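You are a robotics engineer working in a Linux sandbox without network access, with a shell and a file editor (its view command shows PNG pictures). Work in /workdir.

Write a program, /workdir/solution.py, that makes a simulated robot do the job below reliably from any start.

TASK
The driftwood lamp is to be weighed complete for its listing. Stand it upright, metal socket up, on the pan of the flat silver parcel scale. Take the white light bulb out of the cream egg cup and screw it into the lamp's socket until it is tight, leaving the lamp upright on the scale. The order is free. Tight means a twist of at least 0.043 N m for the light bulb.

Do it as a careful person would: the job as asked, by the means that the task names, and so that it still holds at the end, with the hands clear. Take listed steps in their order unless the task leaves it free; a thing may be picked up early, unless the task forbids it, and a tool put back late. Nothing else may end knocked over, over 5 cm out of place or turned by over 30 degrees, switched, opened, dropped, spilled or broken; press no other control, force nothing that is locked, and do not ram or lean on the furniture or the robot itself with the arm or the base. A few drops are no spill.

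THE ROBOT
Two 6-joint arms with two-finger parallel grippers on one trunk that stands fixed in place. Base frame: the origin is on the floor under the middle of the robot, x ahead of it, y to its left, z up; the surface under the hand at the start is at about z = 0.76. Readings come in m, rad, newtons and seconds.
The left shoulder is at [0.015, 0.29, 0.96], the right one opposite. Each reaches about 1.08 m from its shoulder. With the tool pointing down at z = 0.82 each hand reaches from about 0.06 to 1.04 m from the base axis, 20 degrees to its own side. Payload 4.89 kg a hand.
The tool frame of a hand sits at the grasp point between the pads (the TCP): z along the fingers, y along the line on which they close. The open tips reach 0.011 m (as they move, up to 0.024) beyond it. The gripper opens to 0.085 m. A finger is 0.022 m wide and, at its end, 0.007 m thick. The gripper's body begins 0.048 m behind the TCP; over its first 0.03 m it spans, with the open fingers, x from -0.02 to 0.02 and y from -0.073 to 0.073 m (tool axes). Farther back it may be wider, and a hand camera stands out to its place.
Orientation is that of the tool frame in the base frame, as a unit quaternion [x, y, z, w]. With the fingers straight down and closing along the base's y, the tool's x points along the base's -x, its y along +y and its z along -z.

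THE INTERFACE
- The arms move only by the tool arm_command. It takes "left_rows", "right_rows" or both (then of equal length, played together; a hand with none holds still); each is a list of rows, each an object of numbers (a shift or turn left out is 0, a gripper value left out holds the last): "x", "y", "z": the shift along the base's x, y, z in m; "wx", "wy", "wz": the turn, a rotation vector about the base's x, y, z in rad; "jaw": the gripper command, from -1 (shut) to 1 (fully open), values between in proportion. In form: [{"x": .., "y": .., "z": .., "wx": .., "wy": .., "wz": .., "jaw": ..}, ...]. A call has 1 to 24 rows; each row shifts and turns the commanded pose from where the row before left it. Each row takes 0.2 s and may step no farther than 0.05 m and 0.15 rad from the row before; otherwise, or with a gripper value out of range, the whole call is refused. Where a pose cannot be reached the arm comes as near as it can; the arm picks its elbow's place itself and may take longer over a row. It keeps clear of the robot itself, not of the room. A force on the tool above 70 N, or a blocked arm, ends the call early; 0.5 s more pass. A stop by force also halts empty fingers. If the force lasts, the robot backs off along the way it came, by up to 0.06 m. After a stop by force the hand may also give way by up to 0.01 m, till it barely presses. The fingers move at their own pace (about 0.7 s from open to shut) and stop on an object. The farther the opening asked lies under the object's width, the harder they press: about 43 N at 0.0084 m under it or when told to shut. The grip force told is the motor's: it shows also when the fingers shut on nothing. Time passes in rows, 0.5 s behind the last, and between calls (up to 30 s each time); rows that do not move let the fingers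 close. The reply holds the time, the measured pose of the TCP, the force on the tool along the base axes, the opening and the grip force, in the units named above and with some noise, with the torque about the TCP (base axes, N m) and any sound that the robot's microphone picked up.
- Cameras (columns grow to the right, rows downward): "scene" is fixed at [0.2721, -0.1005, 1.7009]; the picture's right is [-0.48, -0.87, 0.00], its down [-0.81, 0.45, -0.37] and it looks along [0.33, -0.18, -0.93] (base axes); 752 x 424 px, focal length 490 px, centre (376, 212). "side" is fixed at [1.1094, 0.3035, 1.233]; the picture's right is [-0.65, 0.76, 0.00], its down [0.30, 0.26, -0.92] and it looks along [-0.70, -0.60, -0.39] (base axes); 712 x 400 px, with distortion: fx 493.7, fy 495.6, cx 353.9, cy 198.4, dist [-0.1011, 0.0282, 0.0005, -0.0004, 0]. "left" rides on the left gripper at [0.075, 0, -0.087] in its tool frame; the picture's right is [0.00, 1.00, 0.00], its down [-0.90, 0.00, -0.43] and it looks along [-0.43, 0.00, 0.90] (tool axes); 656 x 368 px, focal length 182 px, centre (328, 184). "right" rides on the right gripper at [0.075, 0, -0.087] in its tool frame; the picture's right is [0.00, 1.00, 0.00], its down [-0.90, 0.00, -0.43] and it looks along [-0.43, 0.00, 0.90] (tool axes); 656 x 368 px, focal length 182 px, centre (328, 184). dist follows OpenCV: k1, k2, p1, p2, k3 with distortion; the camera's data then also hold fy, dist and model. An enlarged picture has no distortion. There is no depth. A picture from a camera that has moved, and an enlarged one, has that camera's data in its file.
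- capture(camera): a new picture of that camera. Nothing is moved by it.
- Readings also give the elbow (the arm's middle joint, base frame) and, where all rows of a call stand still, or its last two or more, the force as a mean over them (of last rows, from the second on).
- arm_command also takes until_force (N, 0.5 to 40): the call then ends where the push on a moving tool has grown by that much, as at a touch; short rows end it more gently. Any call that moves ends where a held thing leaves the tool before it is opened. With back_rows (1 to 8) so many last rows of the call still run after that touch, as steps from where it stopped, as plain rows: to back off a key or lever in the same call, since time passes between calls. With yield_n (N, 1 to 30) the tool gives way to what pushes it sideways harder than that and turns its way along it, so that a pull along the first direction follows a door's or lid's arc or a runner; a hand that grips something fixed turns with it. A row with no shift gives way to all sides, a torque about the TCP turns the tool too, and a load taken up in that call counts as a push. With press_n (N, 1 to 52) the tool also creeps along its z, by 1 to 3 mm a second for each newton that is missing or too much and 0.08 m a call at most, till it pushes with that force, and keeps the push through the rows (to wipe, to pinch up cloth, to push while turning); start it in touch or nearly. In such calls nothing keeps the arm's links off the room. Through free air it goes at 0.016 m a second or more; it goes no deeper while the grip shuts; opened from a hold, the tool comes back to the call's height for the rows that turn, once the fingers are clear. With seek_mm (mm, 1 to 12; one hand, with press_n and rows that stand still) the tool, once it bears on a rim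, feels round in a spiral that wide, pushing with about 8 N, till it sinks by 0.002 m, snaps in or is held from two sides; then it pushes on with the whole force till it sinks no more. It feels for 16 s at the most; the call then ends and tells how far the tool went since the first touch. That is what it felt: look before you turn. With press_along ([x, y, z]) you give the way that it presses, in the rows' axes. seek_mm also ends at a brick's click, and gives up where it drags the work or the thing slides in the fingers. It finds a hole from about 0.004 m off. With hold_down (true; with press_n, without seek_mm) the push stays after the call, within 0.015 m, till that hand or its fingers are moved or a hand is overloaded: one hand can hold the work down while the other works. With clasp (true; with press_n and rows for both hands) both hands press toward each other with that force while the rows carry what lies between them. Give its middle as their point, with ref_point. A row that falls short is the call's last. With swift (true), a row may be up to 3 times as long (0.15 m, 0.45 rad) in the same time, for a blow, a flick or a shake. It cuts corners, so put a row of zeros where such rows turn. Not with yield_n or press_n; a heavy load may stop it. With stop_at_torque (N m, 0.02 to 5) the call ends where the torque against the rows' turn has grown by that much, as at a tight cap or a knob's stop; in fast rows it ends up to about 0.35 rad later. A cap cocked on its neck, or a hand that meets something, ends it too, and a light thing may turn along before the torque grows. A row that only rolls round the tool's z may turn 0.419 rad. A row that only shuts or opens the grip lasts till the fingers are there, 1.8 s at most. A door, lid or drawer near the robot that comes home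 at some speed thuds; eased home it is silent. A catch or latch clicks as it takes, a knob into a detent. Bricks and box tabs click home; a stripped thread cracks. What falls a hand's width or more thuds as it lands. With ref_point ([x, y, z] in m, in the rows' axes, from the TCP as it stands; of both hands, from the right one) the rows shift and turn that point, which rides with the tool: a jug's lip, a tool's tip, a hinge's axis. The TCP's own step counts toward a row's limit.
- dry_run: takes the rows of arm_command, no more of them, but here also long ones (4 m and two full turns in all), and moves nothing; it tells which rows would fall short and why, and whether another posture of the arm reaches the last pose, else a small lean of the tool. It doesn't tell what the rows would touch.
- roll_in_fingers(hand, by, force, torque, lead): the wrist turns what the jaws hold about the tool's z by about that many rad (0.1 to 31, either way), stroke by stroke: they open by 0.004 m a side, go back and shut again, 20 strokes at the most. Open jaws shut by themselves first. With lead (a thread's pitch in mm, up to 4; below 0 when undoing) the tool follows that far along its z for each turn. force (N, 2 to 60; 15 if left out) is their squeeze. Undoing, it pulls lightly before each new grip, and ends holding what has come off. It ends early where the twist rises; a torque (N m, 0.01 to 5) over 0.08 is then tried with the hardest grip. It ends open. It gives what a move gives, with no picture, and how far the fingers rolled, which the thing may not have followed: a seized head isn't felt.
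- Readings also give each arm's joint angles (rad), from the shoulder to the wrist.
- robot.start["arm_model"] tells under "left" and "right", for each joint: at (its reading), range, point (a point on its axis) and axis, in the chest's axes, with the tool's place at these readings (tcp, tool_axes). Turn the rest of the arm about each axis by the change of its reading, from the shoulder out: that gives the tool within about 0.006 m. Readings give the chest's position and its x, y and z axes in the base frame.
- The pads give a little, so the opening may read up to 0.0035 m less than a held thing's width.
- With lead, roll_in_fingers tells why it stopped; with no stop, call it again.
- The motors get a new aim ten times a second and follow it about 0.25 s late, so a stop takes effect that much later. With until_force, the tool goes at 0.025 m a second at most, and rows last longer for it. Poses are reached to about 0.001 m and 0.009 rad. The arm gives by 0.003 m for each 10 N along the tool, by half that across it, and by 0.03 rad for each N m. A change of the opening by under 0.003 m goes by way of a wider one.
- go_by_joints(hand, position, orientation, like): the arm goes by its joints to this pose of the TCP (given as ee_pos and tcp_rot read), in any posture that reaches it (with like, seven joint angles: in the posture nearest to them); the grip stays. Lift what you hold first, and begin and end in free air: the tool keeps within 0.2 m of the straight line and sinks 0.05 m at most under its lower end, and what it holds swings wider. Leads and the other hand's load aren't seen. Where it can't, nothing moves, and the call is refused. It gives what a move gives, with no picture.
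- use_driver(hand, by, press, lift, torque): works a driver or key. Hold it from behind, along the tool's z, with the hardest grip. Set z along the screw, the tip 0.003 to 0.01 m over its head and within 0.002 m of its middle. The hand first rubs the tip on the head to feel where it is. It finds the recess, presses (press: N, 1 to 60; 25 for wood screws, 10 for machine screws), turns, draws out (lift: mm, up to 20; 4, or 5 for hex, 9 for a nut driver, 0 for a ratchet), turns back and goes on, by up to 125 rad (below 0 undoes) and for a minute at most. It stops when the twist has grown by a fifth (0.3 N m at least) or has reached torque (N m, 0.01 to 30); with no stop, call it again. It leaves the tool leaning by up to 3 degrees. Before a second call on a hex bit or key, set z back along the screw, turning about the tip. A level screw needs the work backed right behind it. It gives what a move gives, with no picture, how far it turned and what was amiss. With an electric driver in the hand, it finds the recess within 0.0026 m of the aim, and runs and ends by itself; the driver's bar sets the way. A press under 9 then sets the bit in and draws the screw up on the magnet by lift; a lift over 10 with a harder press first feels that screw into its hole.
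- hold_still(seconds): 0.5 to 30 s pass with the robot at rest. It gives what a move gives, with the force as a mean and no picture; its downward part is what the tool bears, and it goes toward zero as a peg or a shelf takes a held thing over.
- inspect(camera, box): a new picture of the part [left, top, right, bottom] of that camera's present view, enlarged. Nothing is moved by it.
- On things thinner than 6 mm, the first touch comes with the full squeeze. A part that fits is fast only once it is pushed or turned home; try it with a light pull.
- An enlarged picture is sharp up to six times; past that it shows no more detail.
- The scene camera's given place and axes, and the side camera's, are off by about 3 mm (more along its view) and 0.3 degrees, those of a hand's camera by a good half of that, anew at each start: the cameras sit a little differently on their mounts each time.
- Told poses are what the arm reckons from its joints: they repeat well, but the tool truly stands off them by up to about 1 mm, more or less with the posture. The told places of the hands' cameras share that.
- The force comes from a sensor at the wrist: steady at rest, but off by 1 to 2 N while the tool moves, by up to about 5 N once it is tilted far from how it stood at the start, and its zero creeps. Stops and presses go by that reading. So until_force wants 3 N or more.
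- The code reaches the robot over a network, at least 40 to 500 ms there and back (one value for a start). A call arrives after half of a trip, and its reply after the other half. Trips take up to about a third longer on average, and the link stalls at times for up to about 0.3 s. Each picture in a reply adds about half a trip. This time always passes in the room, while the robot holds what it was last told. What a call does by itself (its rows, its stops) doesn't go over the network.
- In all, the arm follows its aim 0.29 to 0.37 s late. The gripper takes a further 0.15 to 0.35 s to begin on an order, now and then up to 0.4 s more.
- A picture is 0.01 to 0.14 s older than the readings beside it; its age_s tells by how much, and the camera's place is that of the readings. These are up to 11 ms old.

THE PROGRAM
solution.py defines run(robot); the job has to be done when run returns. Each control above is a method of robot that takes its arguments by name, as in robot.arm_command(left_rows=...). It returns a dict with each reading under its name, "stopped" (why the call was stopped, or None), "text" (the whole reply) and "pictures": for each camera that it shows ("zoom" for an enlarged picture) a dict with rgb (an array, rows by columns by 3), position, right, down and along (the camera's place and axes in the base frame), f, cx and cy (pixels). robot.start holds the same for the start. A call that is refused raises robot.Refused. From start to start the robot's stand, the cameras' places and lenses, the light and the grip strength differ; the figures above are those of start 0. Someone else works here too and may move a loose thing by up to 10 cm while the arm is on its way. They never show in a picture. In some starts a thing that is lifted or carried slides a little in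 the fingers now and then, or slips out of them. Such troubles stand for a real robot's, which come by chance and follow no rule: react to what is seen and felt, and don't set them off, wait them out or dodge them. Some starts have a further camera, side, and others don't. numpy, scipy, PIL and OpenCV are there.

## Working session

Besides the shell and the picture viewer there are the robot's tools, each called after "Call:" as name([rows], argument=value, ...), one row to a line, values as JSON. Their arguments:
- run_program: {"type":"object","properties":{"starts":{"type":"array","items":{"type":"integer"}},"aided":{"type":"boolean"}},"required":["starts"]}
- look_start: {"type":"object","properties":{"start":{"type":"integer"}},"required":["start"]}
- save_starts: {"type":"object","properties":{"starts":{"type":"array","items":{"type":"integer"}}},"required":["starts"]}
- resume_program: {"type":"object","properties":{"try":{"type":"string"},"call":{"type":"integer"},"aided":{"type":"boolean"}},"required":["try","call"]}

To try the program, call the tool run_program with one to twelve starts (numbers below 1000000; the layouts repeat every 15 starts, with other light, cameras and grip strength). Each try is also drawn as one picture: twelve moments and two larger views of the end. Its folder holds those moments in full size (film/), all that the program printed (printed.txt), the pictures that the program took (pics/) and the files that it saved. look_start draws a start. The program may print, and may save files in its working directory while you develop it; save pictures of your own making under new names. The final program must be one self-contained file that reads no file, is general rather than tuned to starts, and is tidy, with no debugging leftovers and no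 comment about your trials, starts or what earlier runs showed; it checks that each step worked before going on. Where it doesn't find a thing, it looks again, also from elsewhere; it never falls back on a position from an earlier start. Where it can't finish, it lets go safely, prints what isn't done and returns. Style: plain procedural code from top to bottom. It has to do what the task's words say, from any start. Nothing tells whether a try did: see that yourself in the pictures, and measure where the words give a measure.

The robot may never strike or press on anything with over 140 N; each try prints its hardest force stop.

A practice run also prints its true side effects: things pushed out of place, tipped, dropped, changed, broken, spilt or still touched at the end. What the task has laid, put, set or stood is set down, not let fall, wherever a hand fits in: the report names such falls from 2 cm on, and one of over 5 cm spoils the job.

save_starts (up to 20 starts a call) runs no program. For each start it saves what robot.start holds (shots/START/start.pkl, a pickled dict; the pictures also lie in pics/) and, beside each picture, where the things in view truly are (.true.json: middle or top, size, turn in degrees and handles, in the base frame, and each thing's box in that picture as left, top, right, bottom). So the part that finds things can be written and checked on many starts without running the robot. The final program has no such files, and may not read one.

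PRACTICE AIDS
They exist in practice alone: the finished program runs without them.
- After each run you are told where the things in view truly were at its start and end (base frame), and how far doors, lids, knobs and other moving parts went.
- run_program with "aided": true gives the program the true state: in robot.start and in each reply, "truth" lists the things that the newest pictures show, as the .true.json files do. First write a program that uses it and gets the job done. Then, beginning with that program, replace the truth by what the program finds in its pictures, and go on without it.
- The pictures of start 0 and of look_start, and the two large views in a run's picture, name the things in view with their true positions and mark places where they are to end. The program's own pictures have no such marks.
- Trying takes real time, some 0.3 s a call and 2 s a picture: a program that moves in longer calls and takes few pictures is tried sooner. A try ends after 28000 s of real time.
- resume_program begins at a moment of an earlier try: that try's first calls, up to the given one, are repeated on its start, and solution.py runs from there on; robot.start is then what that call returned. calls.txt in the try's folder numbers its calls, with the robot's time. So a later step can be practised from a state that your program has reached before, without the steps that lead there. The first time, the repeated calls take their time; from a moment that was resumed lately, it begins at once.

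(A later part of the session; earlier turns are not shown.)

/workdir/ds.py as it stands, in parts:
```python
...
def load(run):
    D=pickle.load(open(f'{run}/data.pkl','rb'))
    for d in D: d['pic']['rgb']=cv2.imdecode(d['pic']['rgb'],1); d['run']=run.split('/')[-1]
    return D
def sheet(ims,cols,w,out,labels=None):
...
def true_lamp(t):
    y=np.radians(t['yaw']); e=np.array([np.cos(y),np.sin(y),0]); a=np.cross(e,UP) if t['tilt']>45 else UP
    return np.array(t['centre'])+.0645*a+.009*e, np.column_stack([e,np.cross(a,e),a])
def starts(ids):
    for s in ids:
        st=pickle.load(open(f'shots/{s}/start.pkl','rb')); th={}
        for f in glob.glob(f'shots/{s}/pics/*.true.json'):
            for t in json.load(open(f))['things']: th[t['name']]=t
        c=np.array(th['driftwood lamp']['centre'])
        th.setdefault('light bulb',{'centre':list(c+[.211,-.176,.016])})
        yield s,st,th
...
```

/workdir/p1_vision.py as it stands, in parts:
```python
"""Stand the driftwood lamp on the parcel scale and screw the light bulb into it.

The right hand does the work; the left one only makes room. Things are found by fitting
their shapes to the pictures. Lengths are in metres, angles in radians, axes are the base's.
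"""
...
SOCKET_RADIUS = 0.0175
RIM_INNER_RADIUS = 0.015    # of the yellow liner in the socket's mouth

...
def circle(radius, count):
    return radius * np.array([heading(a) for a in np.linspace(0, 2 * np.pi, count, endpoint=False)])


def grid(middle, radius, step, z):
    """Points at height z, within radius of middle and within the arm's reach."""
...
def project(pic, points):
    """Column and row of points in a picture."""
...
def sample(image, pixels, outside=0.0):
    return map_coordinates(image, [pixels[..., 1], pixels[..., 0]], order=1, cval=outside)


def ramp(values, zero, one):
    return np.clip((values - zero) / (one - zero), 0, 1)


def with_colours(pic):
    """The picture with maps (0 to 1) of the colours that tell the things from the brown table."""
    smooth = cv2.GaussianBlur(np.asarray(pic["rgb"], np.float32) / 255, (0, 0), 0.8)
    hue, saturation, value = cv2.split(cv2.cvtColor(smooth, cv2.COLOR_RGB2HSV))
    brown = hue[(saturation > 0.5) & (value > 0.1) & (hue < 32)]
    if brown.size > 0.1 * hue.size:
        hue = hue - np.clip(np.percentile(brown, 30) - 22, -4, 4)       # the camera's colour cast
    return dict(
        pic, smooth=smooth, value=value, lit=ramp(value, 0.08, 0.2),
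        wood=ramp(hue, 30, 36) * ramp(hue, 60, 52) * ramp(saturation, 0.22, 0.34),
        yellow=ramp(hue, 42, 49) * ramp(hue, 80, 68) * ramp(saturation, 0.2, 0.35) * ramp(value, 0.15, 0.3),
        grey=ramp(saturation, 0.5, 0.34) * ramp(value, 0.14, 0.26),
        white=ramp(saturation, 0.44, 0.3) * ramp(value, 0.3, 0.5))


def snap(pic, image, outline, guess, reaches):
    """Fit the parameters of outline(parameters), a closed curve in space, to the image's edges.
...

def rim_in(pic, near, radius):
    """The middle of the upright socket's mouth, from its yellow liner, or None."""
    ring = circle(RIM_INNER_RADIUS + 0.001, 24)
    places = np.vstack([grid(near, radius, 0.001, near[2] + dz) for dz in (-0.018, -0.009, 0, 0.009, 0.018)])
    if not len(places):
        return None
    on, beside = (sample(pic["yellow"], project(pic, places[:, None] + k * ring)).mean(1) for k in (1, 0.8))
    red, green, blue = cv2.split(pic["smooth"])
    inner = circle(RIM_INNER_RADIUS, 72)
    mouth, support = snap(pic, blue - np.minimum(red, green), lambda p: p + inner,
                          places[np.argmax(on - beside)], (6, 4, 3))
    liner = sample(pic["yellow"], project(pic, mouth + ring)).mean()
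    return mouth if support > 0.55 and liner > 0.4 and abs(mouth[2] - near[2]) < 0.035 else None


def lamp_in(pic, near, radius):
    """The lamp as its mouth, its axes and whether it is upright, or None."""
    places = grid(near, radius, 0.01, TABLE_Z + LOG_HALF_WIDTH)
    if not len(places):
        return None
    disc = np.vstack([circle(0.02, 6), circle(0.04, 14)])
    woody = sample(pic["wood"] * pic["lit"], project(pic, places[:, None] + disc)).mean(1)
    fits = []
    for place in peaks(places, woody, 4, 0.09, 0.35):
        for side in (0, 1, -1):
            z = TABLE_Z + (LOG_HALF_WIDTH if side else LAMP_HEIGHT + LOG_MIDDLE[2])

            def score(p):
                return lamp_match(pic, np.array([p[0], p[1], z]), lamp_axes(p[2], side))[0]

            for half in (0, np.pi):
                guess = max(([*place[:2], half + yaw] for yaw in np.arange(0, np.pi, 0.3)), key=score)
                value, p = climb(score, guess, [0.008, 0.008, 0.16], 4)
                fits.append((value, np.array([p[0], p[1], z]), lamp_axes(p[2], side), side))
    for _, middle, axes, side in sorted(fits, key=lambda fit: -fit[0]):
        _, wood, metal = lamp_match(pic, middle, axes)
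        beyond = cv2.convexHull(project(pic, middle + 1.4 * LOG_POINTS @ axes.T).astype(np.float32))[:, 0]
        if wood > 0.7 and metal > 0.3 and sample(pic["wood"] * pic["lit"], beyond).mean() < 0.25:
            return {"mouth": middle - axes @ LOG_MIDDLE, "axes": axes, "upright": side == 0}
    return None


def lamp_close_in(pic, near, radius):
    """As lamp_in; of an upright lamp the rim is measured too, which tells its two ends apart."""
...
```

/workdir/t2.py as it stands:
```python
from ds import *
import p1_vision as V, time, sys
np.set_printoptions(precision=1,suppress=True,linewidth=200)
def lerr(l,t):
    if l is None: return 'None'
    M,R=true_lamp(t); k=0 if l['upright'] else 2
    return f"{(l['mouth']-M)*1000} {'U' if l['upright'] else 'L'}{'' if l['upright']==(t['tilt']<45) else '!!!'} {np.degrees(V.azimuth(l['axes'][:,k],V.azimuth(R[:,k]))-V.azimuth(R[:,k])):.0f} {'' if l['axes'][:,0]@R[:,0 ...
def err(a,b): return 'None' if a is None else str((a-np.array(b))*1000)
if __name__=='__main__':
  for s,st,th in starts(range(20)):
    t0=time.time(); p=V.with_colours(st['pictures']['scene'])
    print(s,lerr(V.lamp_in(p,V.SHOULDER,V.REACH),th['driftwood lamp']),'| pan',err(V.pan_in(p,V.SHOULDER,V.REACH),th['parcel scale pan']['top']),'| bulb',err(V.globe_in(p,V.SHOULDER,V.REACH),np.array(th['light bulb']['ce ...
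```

View /workdir/my/a.png

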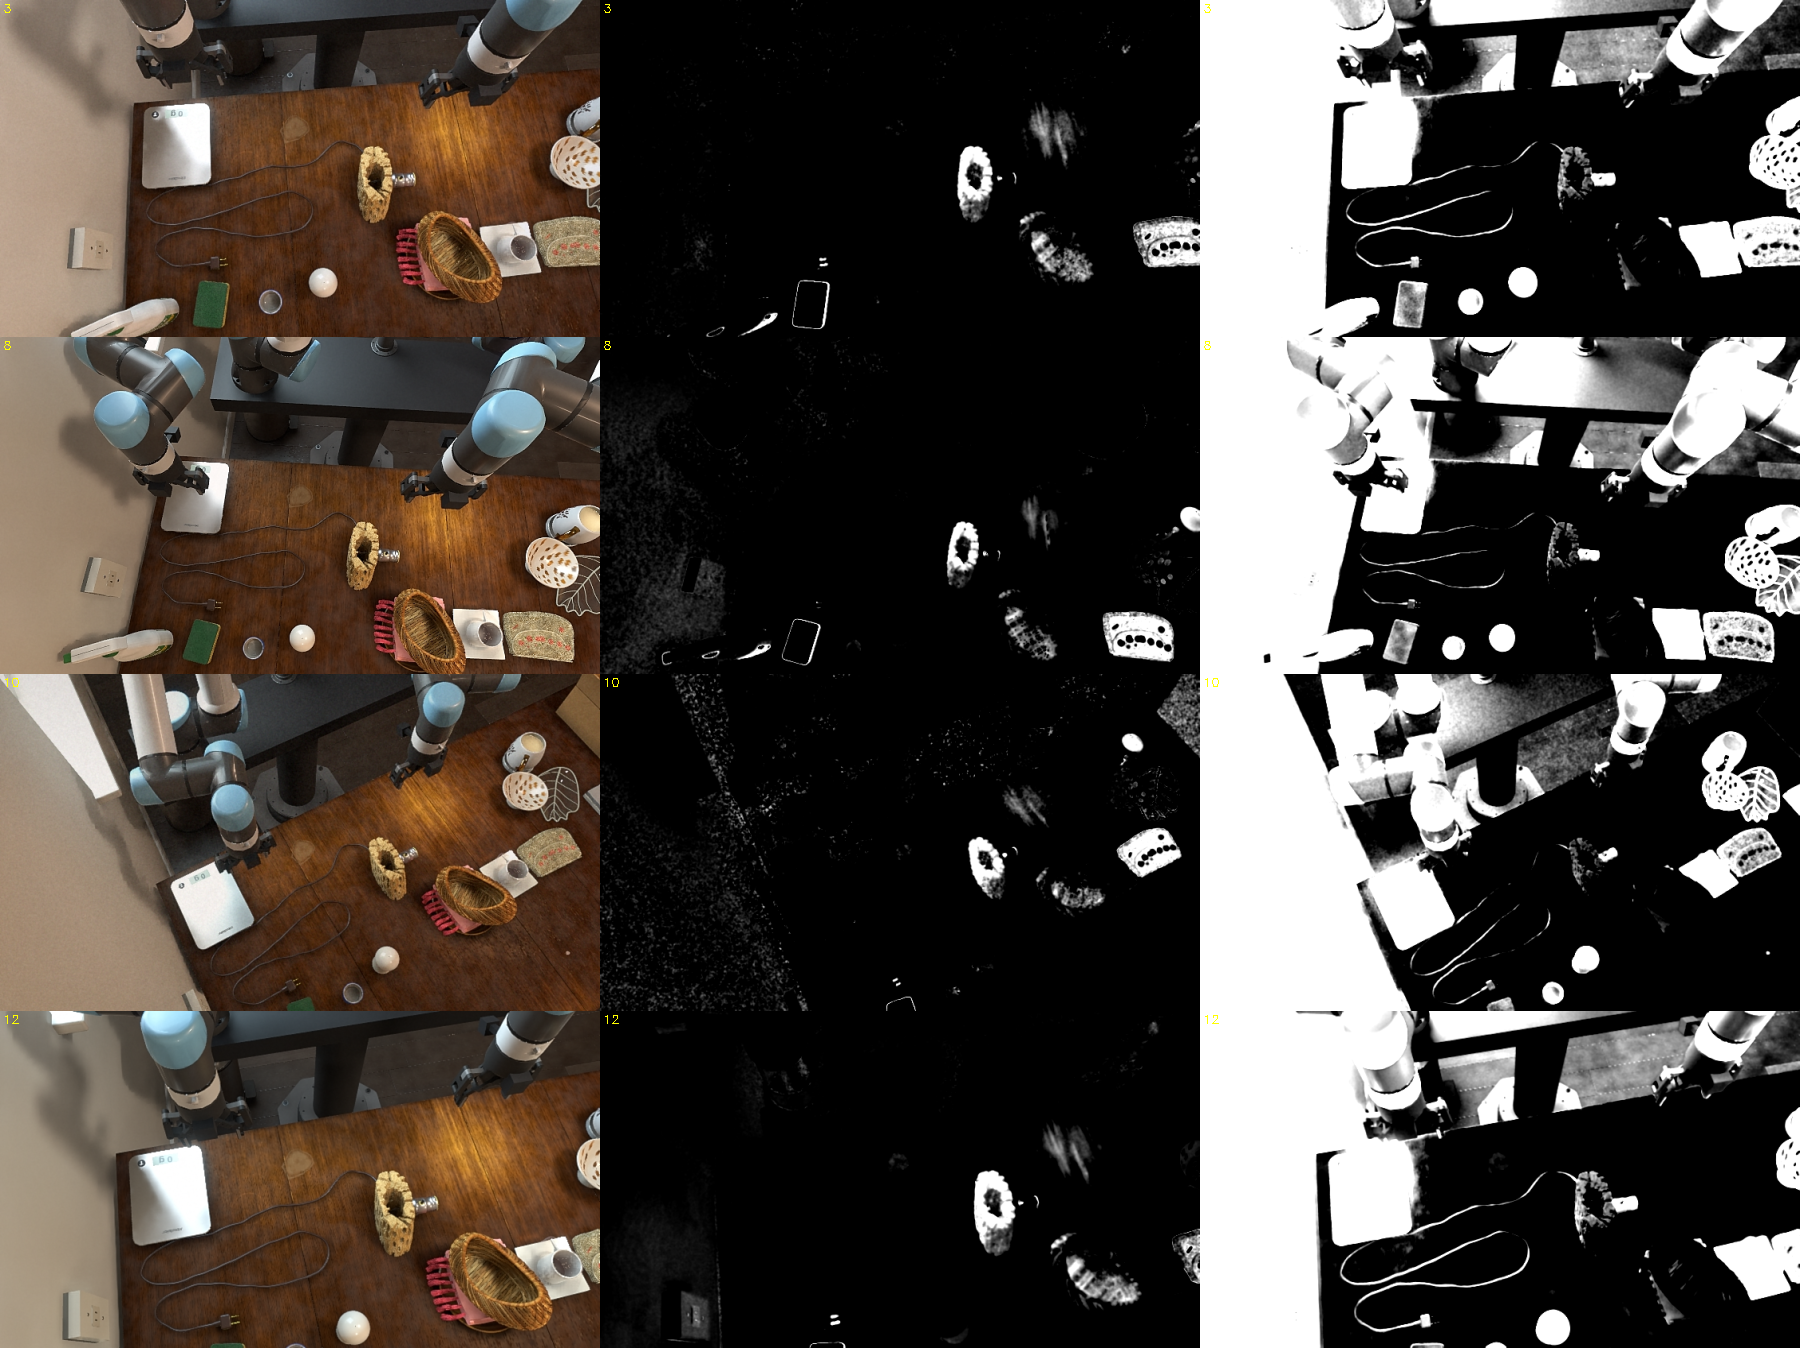

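```bash
cd /workdir && python3 -c "import matplotlib; print(matplotlib.__version__)"; cat > t3.py <<'EOF'
from ds import *
import p1_vision as V
items=[]
for s,st,th in starts(range(20)): items.append((st['pictures']['scene'],th['driftwood lamp'],'scene'))
for i in range(1,9):
    for d in load(f'runs/007_start{i}'):
        if d['tag'] in('topz','pre','up2'): items.append((d['pic'],d['truth']['driftwood lamp'],'hand'))
H={}
for pic,t,kind in items:
    p=V.with_colours(pic); M,R=true_lamp(t); mid=M+R@V.LOG_MIDDLE
    hue,sat,val=cv2.split(cv2.cvtColor(p['smooth'],cv2.COLOR_RGB2HSV))
    brown = hue[(sat > 0.5) & (val > 0.1) & (hue < 32)]
    hue=hue-np.clip(np.percentile(brown,30)-22,-4,4)
    def mask(k,pts=V.LOG_POINTS):
        m=np.zeros(hue.shape,np.uint8); cv2.fillConvexPoly(m,cv2.convexHull(V.project(p,mid+k*pts@R.T).astype(np.int32)),1); return m>0
    a=mask(.9)&~mask(1.1,V.SOCKET_POINTS)&(val>.15); b=mask(1.9)&~mask(1.25)&~mask(1.1,V.SOCKET_POINTS)&(val>.15)
    for n,m in(('log',a),('tab',b)):
        for nm,x in(('s',sat),('v',val)):
            h=np.histogram2d(x[m],hue[m],bins=[100,120],range=[[0,1],[0,60]])[0]; H[kind,n,nm]=H.get((kind,n,nm),0)+h/m.sum()
out=[]
for kind in('scene','hand'):
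  r=[]
  for nm in 'sv':
    im=np.dstack([np.zeros((100,120)),np.sqrt(H[kind,'log',nm]/H[kind,'log',nm].max()),np.sqrt(H[kind,'tab',nm]/H[kind,'tab',nm].max())])
    im=cv2.resize((im*255).astype(np.uint8),(600,400),interpolation=cv2.INTER_NEAREST)
    for k in range(0,60,5): cv2.line(im,(k*10,0),(k*10,400),(90,60,60)); cv2.putText(im,str(k),(k*10,10),0,.35,(255,255,255))
    for k in range(10): cv2.line(im,(0,k*40),(600,k*40),(90,60,60)); cv2.putText(im,f'{nm}{k/10}',(0,k*40+22),0,.35,(255,255,255))
    r.append(im)
  out.append(np.hstack(r))
cv2.imwrite('my/a.png',np.vstack(out))
EOF
python3 t3.py
```

```text
Traceback (most recent call last):
  File "<string>", line 1, in <module>
    import matplotlib; print(matplotlib.__version__)
    ^^^^^^^^^^^^^^^^^
ModuleNotFoundError: No module named 'matplotlib'
```

View /workdir/my/a.png

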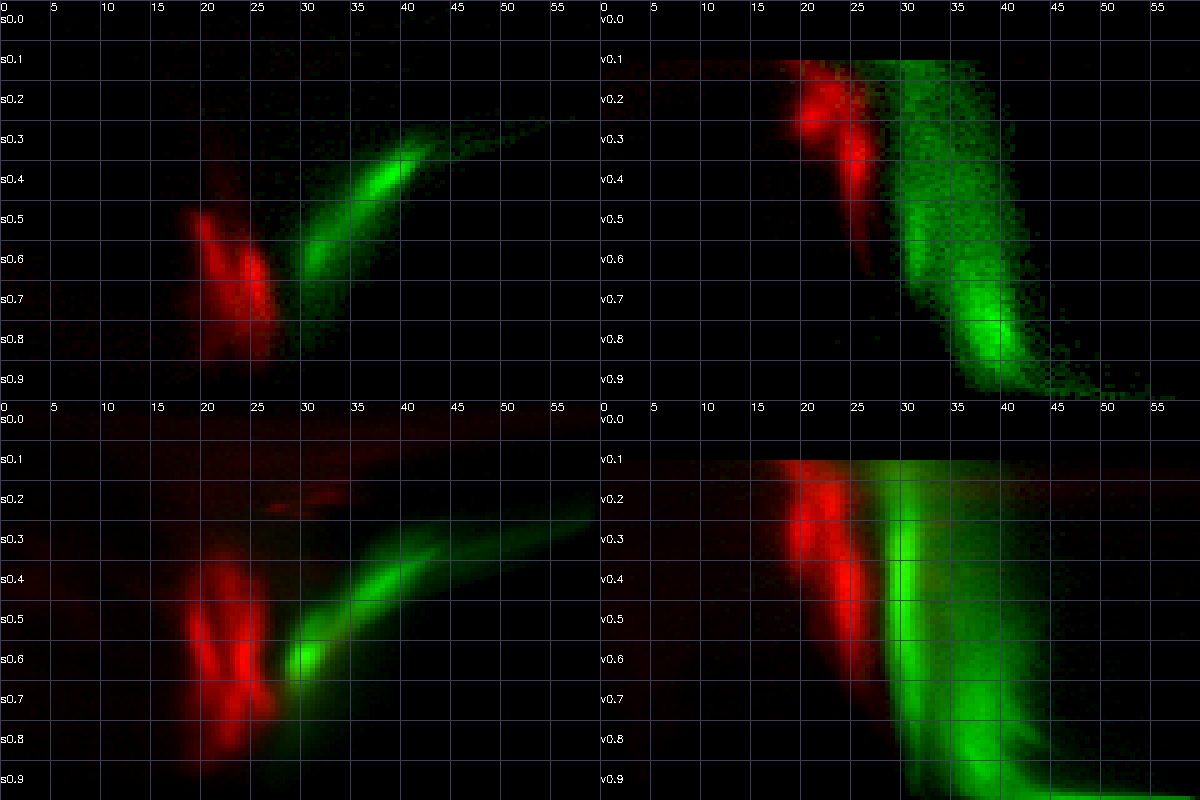

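```bash
cd /workdir && python3 - <<'EOF'
s=open('p1_vision.py').read()
s=s.replace("wood=ramp(hue, 30, 36) * ramp(hue, 60, 52) * ramp(saturation, 0.22, 0.34),","wood=ramp(hue, 27, 32) * ramp(hue, 66, 60) * ramp(saturation, 0.22, 0.32) * ramp(saturation, 0.82, 0.7),")
open('p1_vision.py','w').write(s)
EOF
cat > t4.py <<'EOF'
from ds import *
from t2 import lerr,err
import p1_vision as V, time, sys
for s,st,th in starts(range(20)):
    p=V.with_colours(st['pictures']['scene']); print(s,lerr(V.lamp_in(p,V.SHOULDER,V.REACH),th['driftwood lamp']),end=' | ' if s%4<3 else '\n')
for i in range(1,9):
    for d in load(f'runs/007_start{i}'):
        if d['tag'] in('top','topz','pre','up','up2','placed'):
            p=V.with_colours(d['pic']); t=d['truth']['driftwood lamp']; t0=time.time()
            print(d['tag'],lerr(V.lamp_close_in(p,np.array(t['centre']),.15),t),end=' | ')
    print()
EOF
python3 t4.py; cat > t3.py <<'EOF'
from ds import *
ims=[];L=[]
for i in (2,5):
    for d in load(f'runs/007_start{i}'):
        if d['tag'] in('top','topz','pre','at','up','up2','held2','near','placed','rim'): ims.append(d['pic']['rgb']);L.append(d['tag'])
sheet(ims,4,450,'my/a.png',L)
EOF
python3 t3.py
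```

```text
0 [-1.4 -2.6  0. ] L 1  | 1 [196.4 162.2   0. ] L 39 flip | 2 [-5.5 -1.4  0. ] L -2  | 3 [-9.3 -4.8  0. ] L 2 
4 [-5. -3.  0.] L 3  | 5 [-0.5 -0.5  0. ] L -0  | 6 [-4.2 -3.6  0. ] L 1  | 7 [-5.2  0.4  0. ] L 1 
8 [-0.1 -6.8  0. ] L 2  | 9 [-6.3 -4.8  0. ] L 2  | 10 [-4.  1.  0.] L 3  | 11 [-3.4  3.4  0. ] L 1 
12 [-7. -3.  0.] L 3  | 13 [-3.2 -4.6  0. ] L 1  | 14 [-7.3 -5.8  0. ] L 2  | 15 [ 2.7 -1.8  0. ] L 2 
16 [ 1.6 -0.5  0. ] L -0  | 17 [-6.3 -5.8  0. ] L 2  | 18 [ 3.3 -7.4  0. ] L -1  | 19 [-3.2  5.4  0. ] L 1 
top [ 1.5 -4.4  0. ] L -2  | topz [ 2.3 -4.4  0. ] L -1  | pre None | up [ 0.2 -5.8 -9.8] U -3  | up2 [-1.9  5.4 -9.3] U -2  | placed [ -87.9  -29.8 -104.5] L!!! -158  | 
top [-0.5 -2.4  0. ] L -2  | topz [ 0.5 -1.4  0. ] L -2  | pre None | up None | up2 [ 2.1  3.5 -8.5] U -2  | placed [ -89.5  -25.3 -104.5] L!!! -160  | 
top [-0.5 -0.4  0. ] L -2  | topz [-0.4  0.5  0. ] L -0  | pre None | up [-1.4 -1.  -5.3] U -2  | up2 [ 1.7  3.  -7.4] U -2  | placed [ -88.9  -29.8 -104.5] L!!! -158  | 
top [ 2.3 -2.4  0. ] L -1  | topz [ 1.5 -1.5  0. ] L -0  | pre None | up None | up2 [-0.8  3.9 -7.4] U -2  | placed [ -90.1  -21.5 -104.5] L!!! -161  | 
top [ 1.3 -0.4  0. ] L -1  | topz [1.5 0.6 0. ] L -2  | pre None | up [ -0.7  -2.4 -11.3] U -2  | up2 [-0.4  5.3 -9.4] U -3  | placed [ -88.6  -26.1 -104.5] L!!! -159  | 
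top [-1.5 -2.5  0. ] L -0  | topz [ 0.3 -2.4  0. ] L -1  | pre None | up [-1.9 -3.7 -4.9] U -3  | up2 None | placed [ -88.1  -27.9 -104.5] L!!! -158  | 
top [ 2.3 -4.4  0. ] L -1  | topz [ 2.5 -3.4  0. ] L -2  | pre None | up [ 1.2 -3.5 -5.2] U -2  | up2 None | placed [ -88.7  -29.4 -104.5] L!!! -155  | 
top [-0.4  0.5  0. ] L -0  | topz [0.6 1.5 0. ] L -0  | pre None | up [  0.1  -1.9 -12.3] U -1  | up2 [ -0.5   5.  -13.3] U -2  | placed [ -91.6  -17.  -104.5] L!!! -165  | 
```

View /workdir/my/a.png

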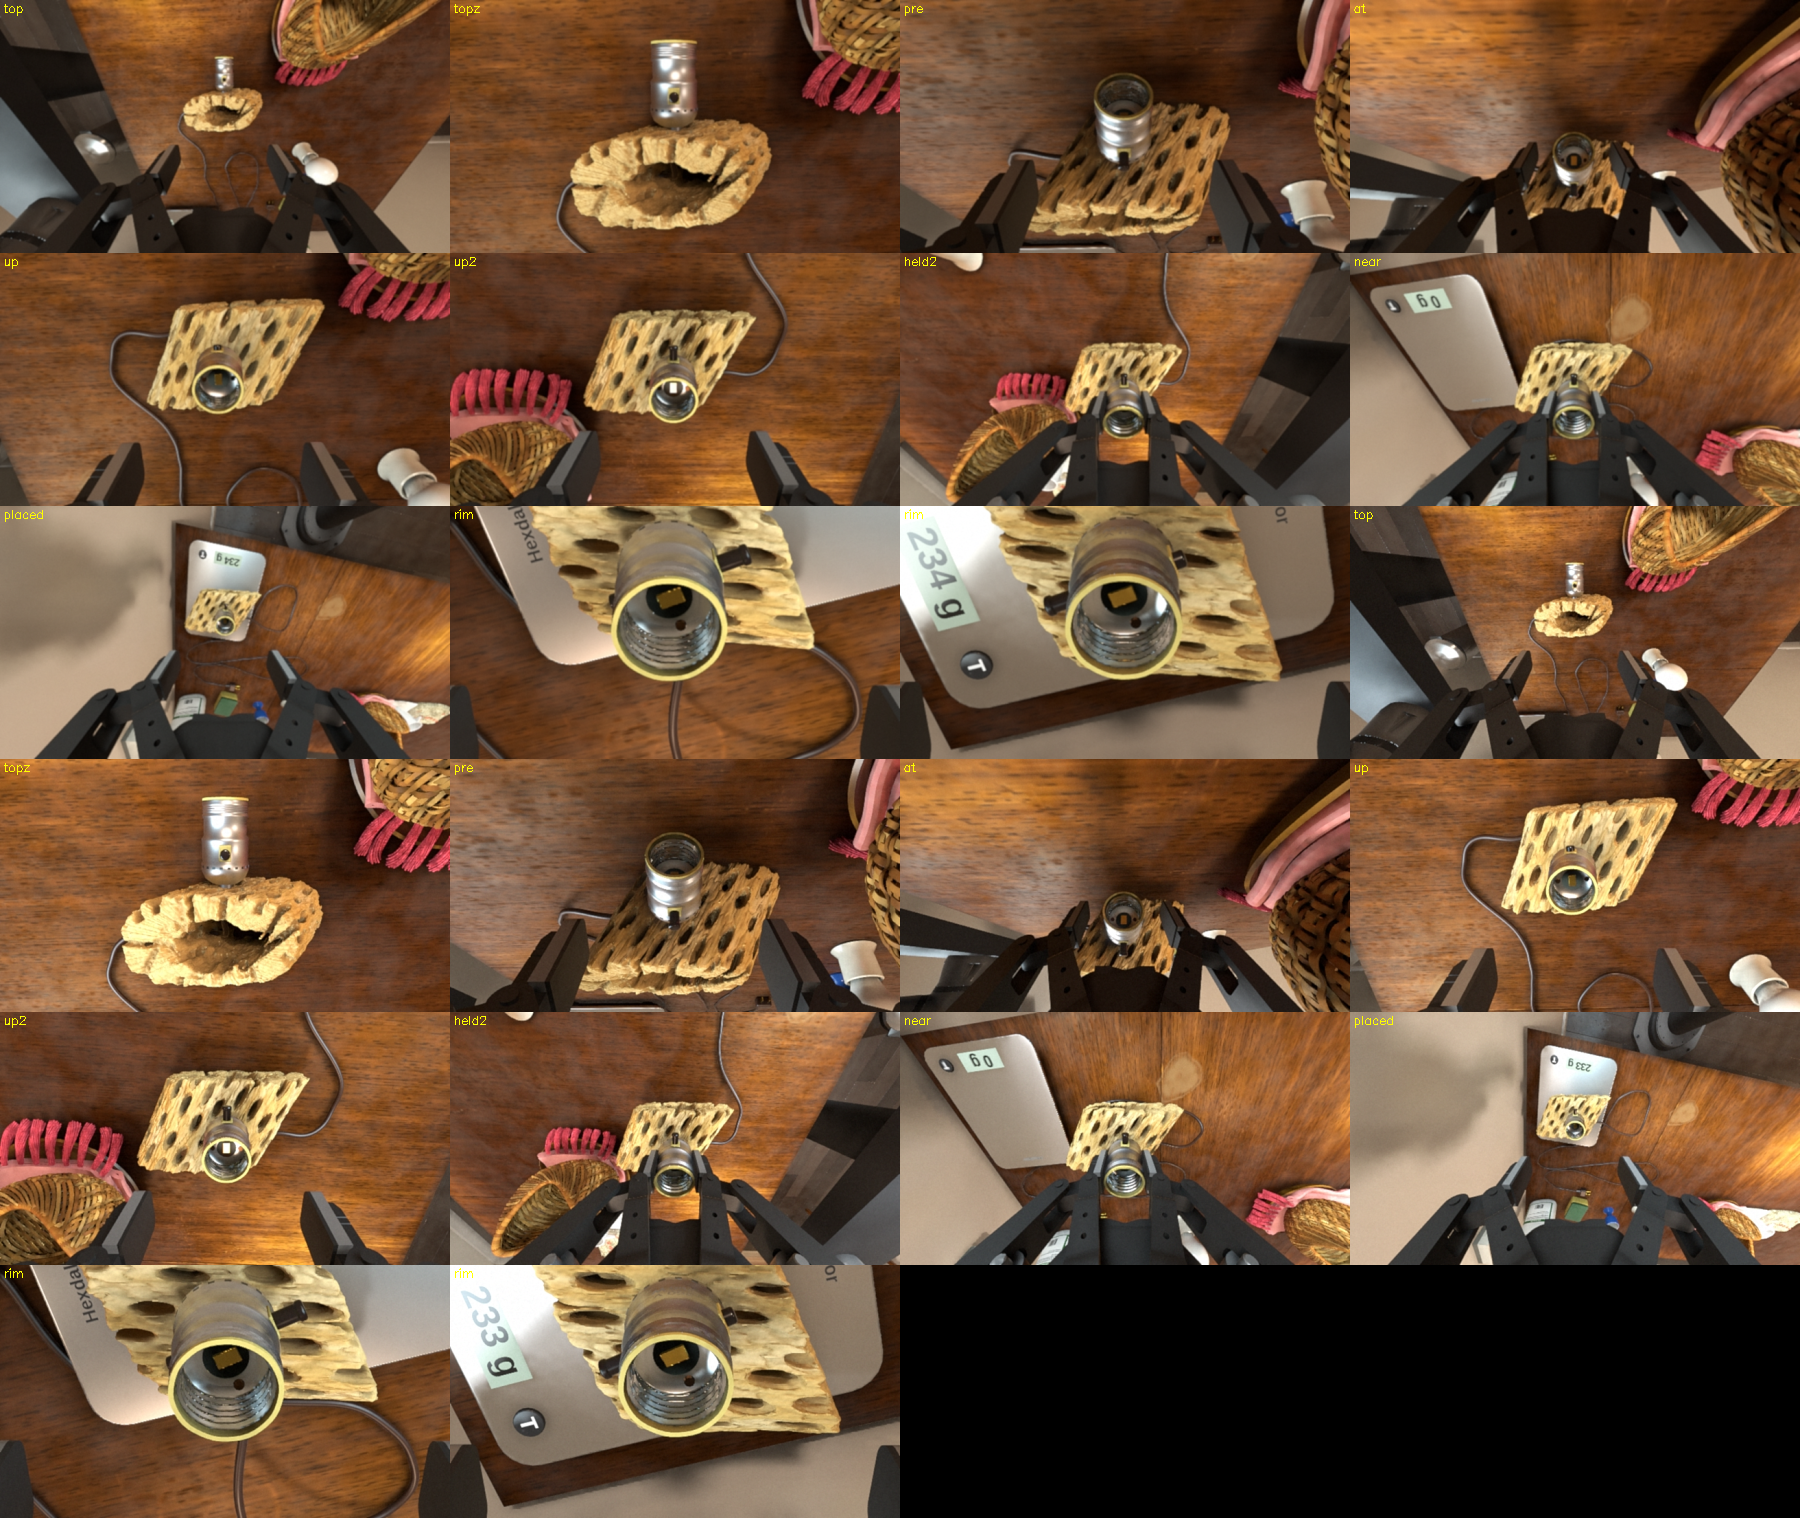

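```bash
cd /workdir && python3 - <<'EOF'
s=open('p1_vision.py').read()
a=s.index('def rim_in'); b=s.index('def lamp_in')
s=s[:a]+'''def rim_in(pic, near, radius):
    """The middle of the upright socket's mouth, from the yellow liner round it, or None."""
    ring = circle(RIM_RADIUS, 24)
    places = np.vstack([grid(near, radius, 0.001, near[2] + dz) for dz in (-0.018, -0.009, 0, 0.009, 0.018)])
    if not len(places):
        return None
    on, within = (sample(pic["yellow"], project(pic, places[:, None] + k * ring)).mean(1) for k in (1, 0.75))
    mouth = places[np.argmax(on - within)]
    ring = circle(RIM_RADIUS, 72)
    for reaches in ((6, 4), (3, 3)):
        colour = [np.median(sample(c, project(pic, mouth + ring))) for c in cv2.split(pic["smooth"])]
        unlike = ramp(np.linalg.norm(pic["smooth"] - colour, axis=2), 0.05, 0.3)
        mouth, support = snap(pic, unlike, lambda p: p + RIM_INNER_SHARE * ring, mouth, reaches)
    on, within = (sample(pic["yellow"], project(pic, mouth + k * ring)).mean() for k in (1, 0.6))
    DBG.append((support,on,within))
    return mouth if support > 0.7 and on - within > 0.4 and abs(mouth[2] - near[2]) < 0.035 else None


DBG=[]
'''+s[b:]
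s=s.replace("RIM_INNER_RADIUS = 0.015    # of the yellow liner in the socket's mouth","RIM_RADIUS = 0.0163         # of the yellow liner in the socket's mouth\nRIM_INNER_SHARE = 0.94      # its inner edge, as a share of that")
open('p1_vision.py','w').write(s)
EOF
cat > t4.py <<'EOF'
from ds import *
from t2 import lerr,err
import p1_vision as V, time, sys
ims=[]
for i in range(1,9):
    for d in load(f'runs/007_start{i}'):
        if d['tag'] in('up','up2','held2','rim'):
            p=V.with_colours(d['pic']); t=d['truth']['driftwood lamp']; t0=time.time(); M,R=true_lamp(t)
            m=V.rim_in(p,M+[.01,.01,.005],.035)
            print(d['tag'],err(m,M),*[f'{x:.2f}' for x in V.DBG[-1]],end=' | ')
            if i in(2,4,6) and d['tag']!='held2':
                u,v=V.project(p,M); r=np.linalg.norm(V.project(p,M+p['right']*.03)-[u,v]); k=300/r/2
                A=np.array([[k,0,266-k*u],[0,k,150-k*v]]); im=cv2.warpAffine(p['rgb'],A,(532,300))
                ye=cv2.warpAffine(p['yellow'],A,(532,300)); im[:100,:177]=(cv2.resize(ye,(177,100))*255)[...,None]
                if m is not None:
                  for q in V.project(p,m+V.circle(V.RIM_RADIUS*V.RIM_INNER_SHARE,24)): cv2.circle(im,tuple(np.round(A@[*q,1]).astype(int)),1,(255,0,0),-1)
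                ims.append(im)
    print(round(time.time()-t0,1))
sheet(ims,4,450,'my/a.png')
EOF
python3 t4.py
```

```text
up [ 0.2 -5.2 -7.9] 1.00 0.87 0.01 | up2 [-1.7  4.9 -7.5] 0.97 0.78 0.02 | held2 None 0.64 0.58 0.00 | rim [-0.6  5.2 -7.5] 1.00 0.99 0.00 | rim [-1.4 -5.4 -7. ] 1.00 1.00 0.00 | 0.2
up [-0.8 -2.1 -5.5] 1.00 0.50 0.02 | up2 [ 2.2  2.1 -5.2] 0.96 0.56 0.00 | held2 None 0.67 0.27 0.02 | rim [ 3.1  1.2 -4.2] 1.00 0.73 0.00 | rim [-0.4 -1.8 -4.3] 1.00 0.94 0.01 | 0.2
up [-1.3  0.2 -2.3] 1.00 0.91 0.03 | up2 [ 1.7  1.3 -2.4] 1.00 0.77 0.00 | held2 None 0.69 0.61 0.01 | rim [ 1.9  0.5 -2. ] 1.00 0.99 0.00 | rim [-1.6  0.  -2.3] 0.99 1.00 0.01 | 0.2
up [ 0.8 -2.9 -4.4] 1.00 0.65 0.01 | up2 [-0.7  2.7 -4.6] 0.97 0.56 0.00 | held2 None 0.74 0.35 0.00 | rim [ 0.3  3.2 -4.2] 1.00 0.96 0.00 | rim [ 0.4 -3.4 -4.4] 0.99 1.00 0.02 | 0.1
up [-0.6 -0.8 -6.1] 1.00 0.92 0.01 | up2 [-0.2  3.7 -5.3] 1.00 0.90 0.01 | held2 [  0.9  17.9 -18.5] 0.82 0.47 0.01 | rim [ 1.3  3.4 -4.3] 1.00 0.89 0.00 | rim [-0.4 -1.  -4.8] 1.00 0.99 0.02 | 0.1
up [-1.9 -2.9 -2.6] 1.00 0.87 0.02 | up2 [ 1.2  3.5 -2.5] 0.99 0.88 0.01 | held2 [ 1.4  8.  -3.4] 0.74 0.63 0.00 | rim [ 2.8  3.6 -2.4] 1.00 0.99 0.00 | rim [-2.  -2.1 -2.7] 1.00 1.00 0.00 | 0.1
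up None 1.00 0.39 0.00 | up2 None 1.00 0.35 0.00 | held2 None 0.75 0.41 0.07 | rim [ 0.1  3.  -2.1] 1.00 0.63 0.00 | rim [ 0.8 -3.5 -2.6] 1.00 0.92 0.00 | 0.2
up [ 0.1 -0.8 -8.7] 1.00 0.99 0.01 | up2 [-0.4  3.3 -8.7] 0.96 0.96 0.01 | held2 [ -1.   10.8 -13. ] 0.71 0.67 0.01 | rim [ 0.6  2.6 -7.3] 1.00 1.00 0.00 | rim [ 0.7 -1.2 -7.4] 0.99 1.00 0.01 | 0.2
```

View /workdir/my/a.png

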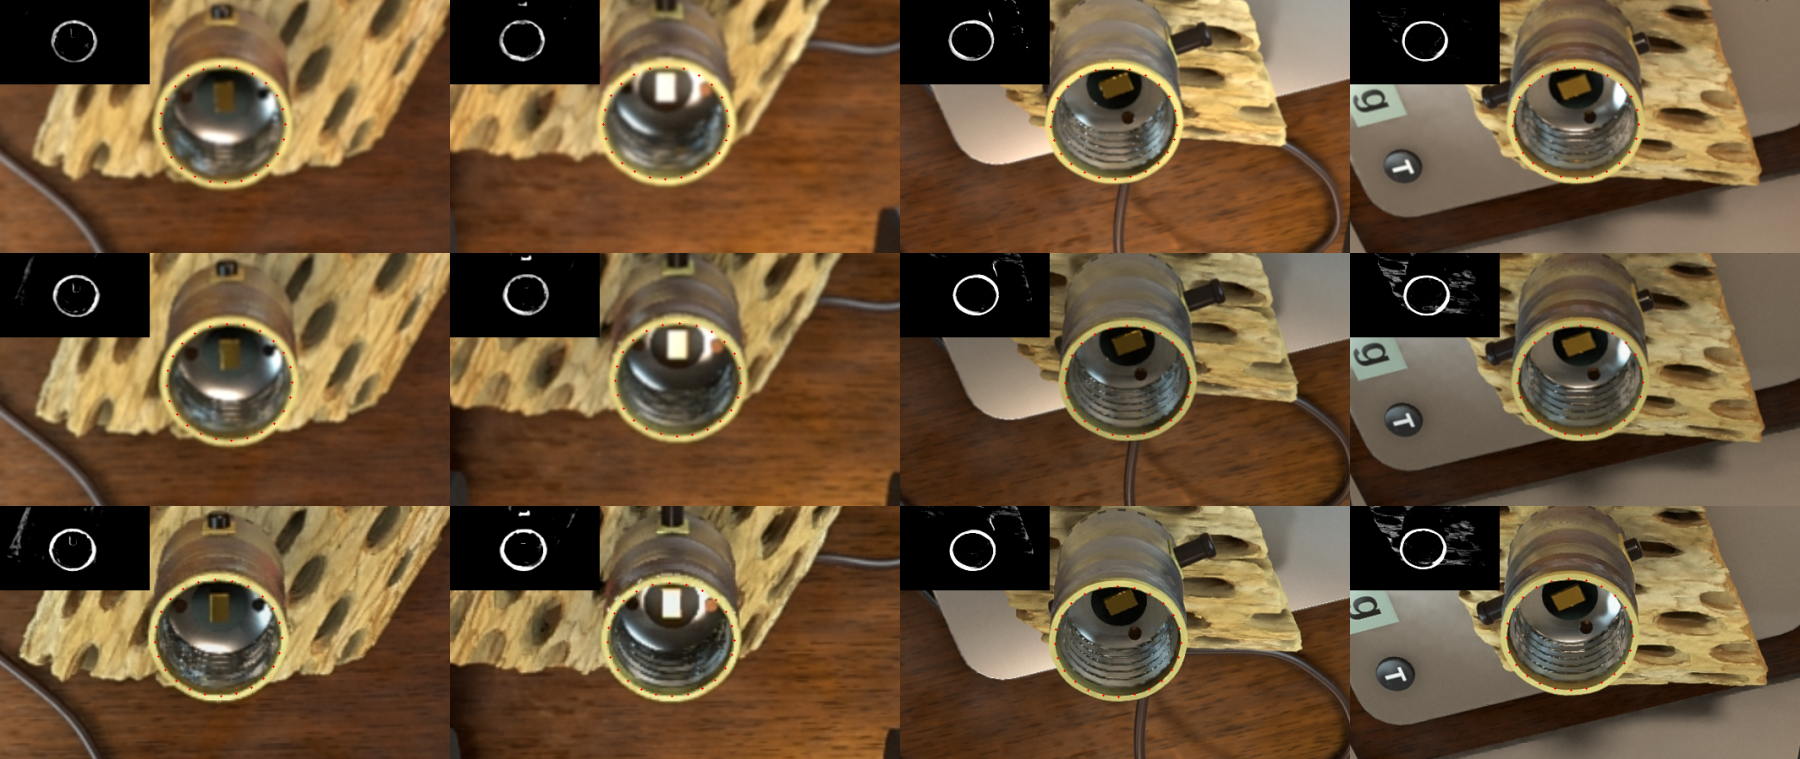

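```bash
cd /workdir && cat > t3.py <<'EOF'
from ds import *
import p1_vision as V
ims=[];L=[]
xs=np.arange(-.13,.13,.0005); ys=np.arange(-.1,.1,.0005)
out=[]
for i in (2,5,7):
    for d in load(f'runs/007_start{i}'):
        if d['tag']=='near':
            c=np.array(d['truth']['parcel scale']['centre']); X,Y=np.meshgrid(xs,ys)
            P=np.stack([X+c[0],Y+c[1],X*0+.778],-1); uv=V.project(d['pic'],P).astype(np.float32)
            out.append(cv2.remap(d['pic']['rgb'],uv[...,0],uv[...,1],1)[...,::-1])
        if d['tag'] in('survey','bulb','bheld','blift','bnear','bover','btouch','endz') and i!=7: ims.append(d['pic']['rgb']);L.append(d['tag'])
sheet(ims,4,390,'my/a.png',L)
a=cv2.imread('my/a.png'); cv2.imwrite('my/a.png',np.vstack([np.hstack(out),a]))
EOF
python3 t3.py
```

```text
(no output)
```

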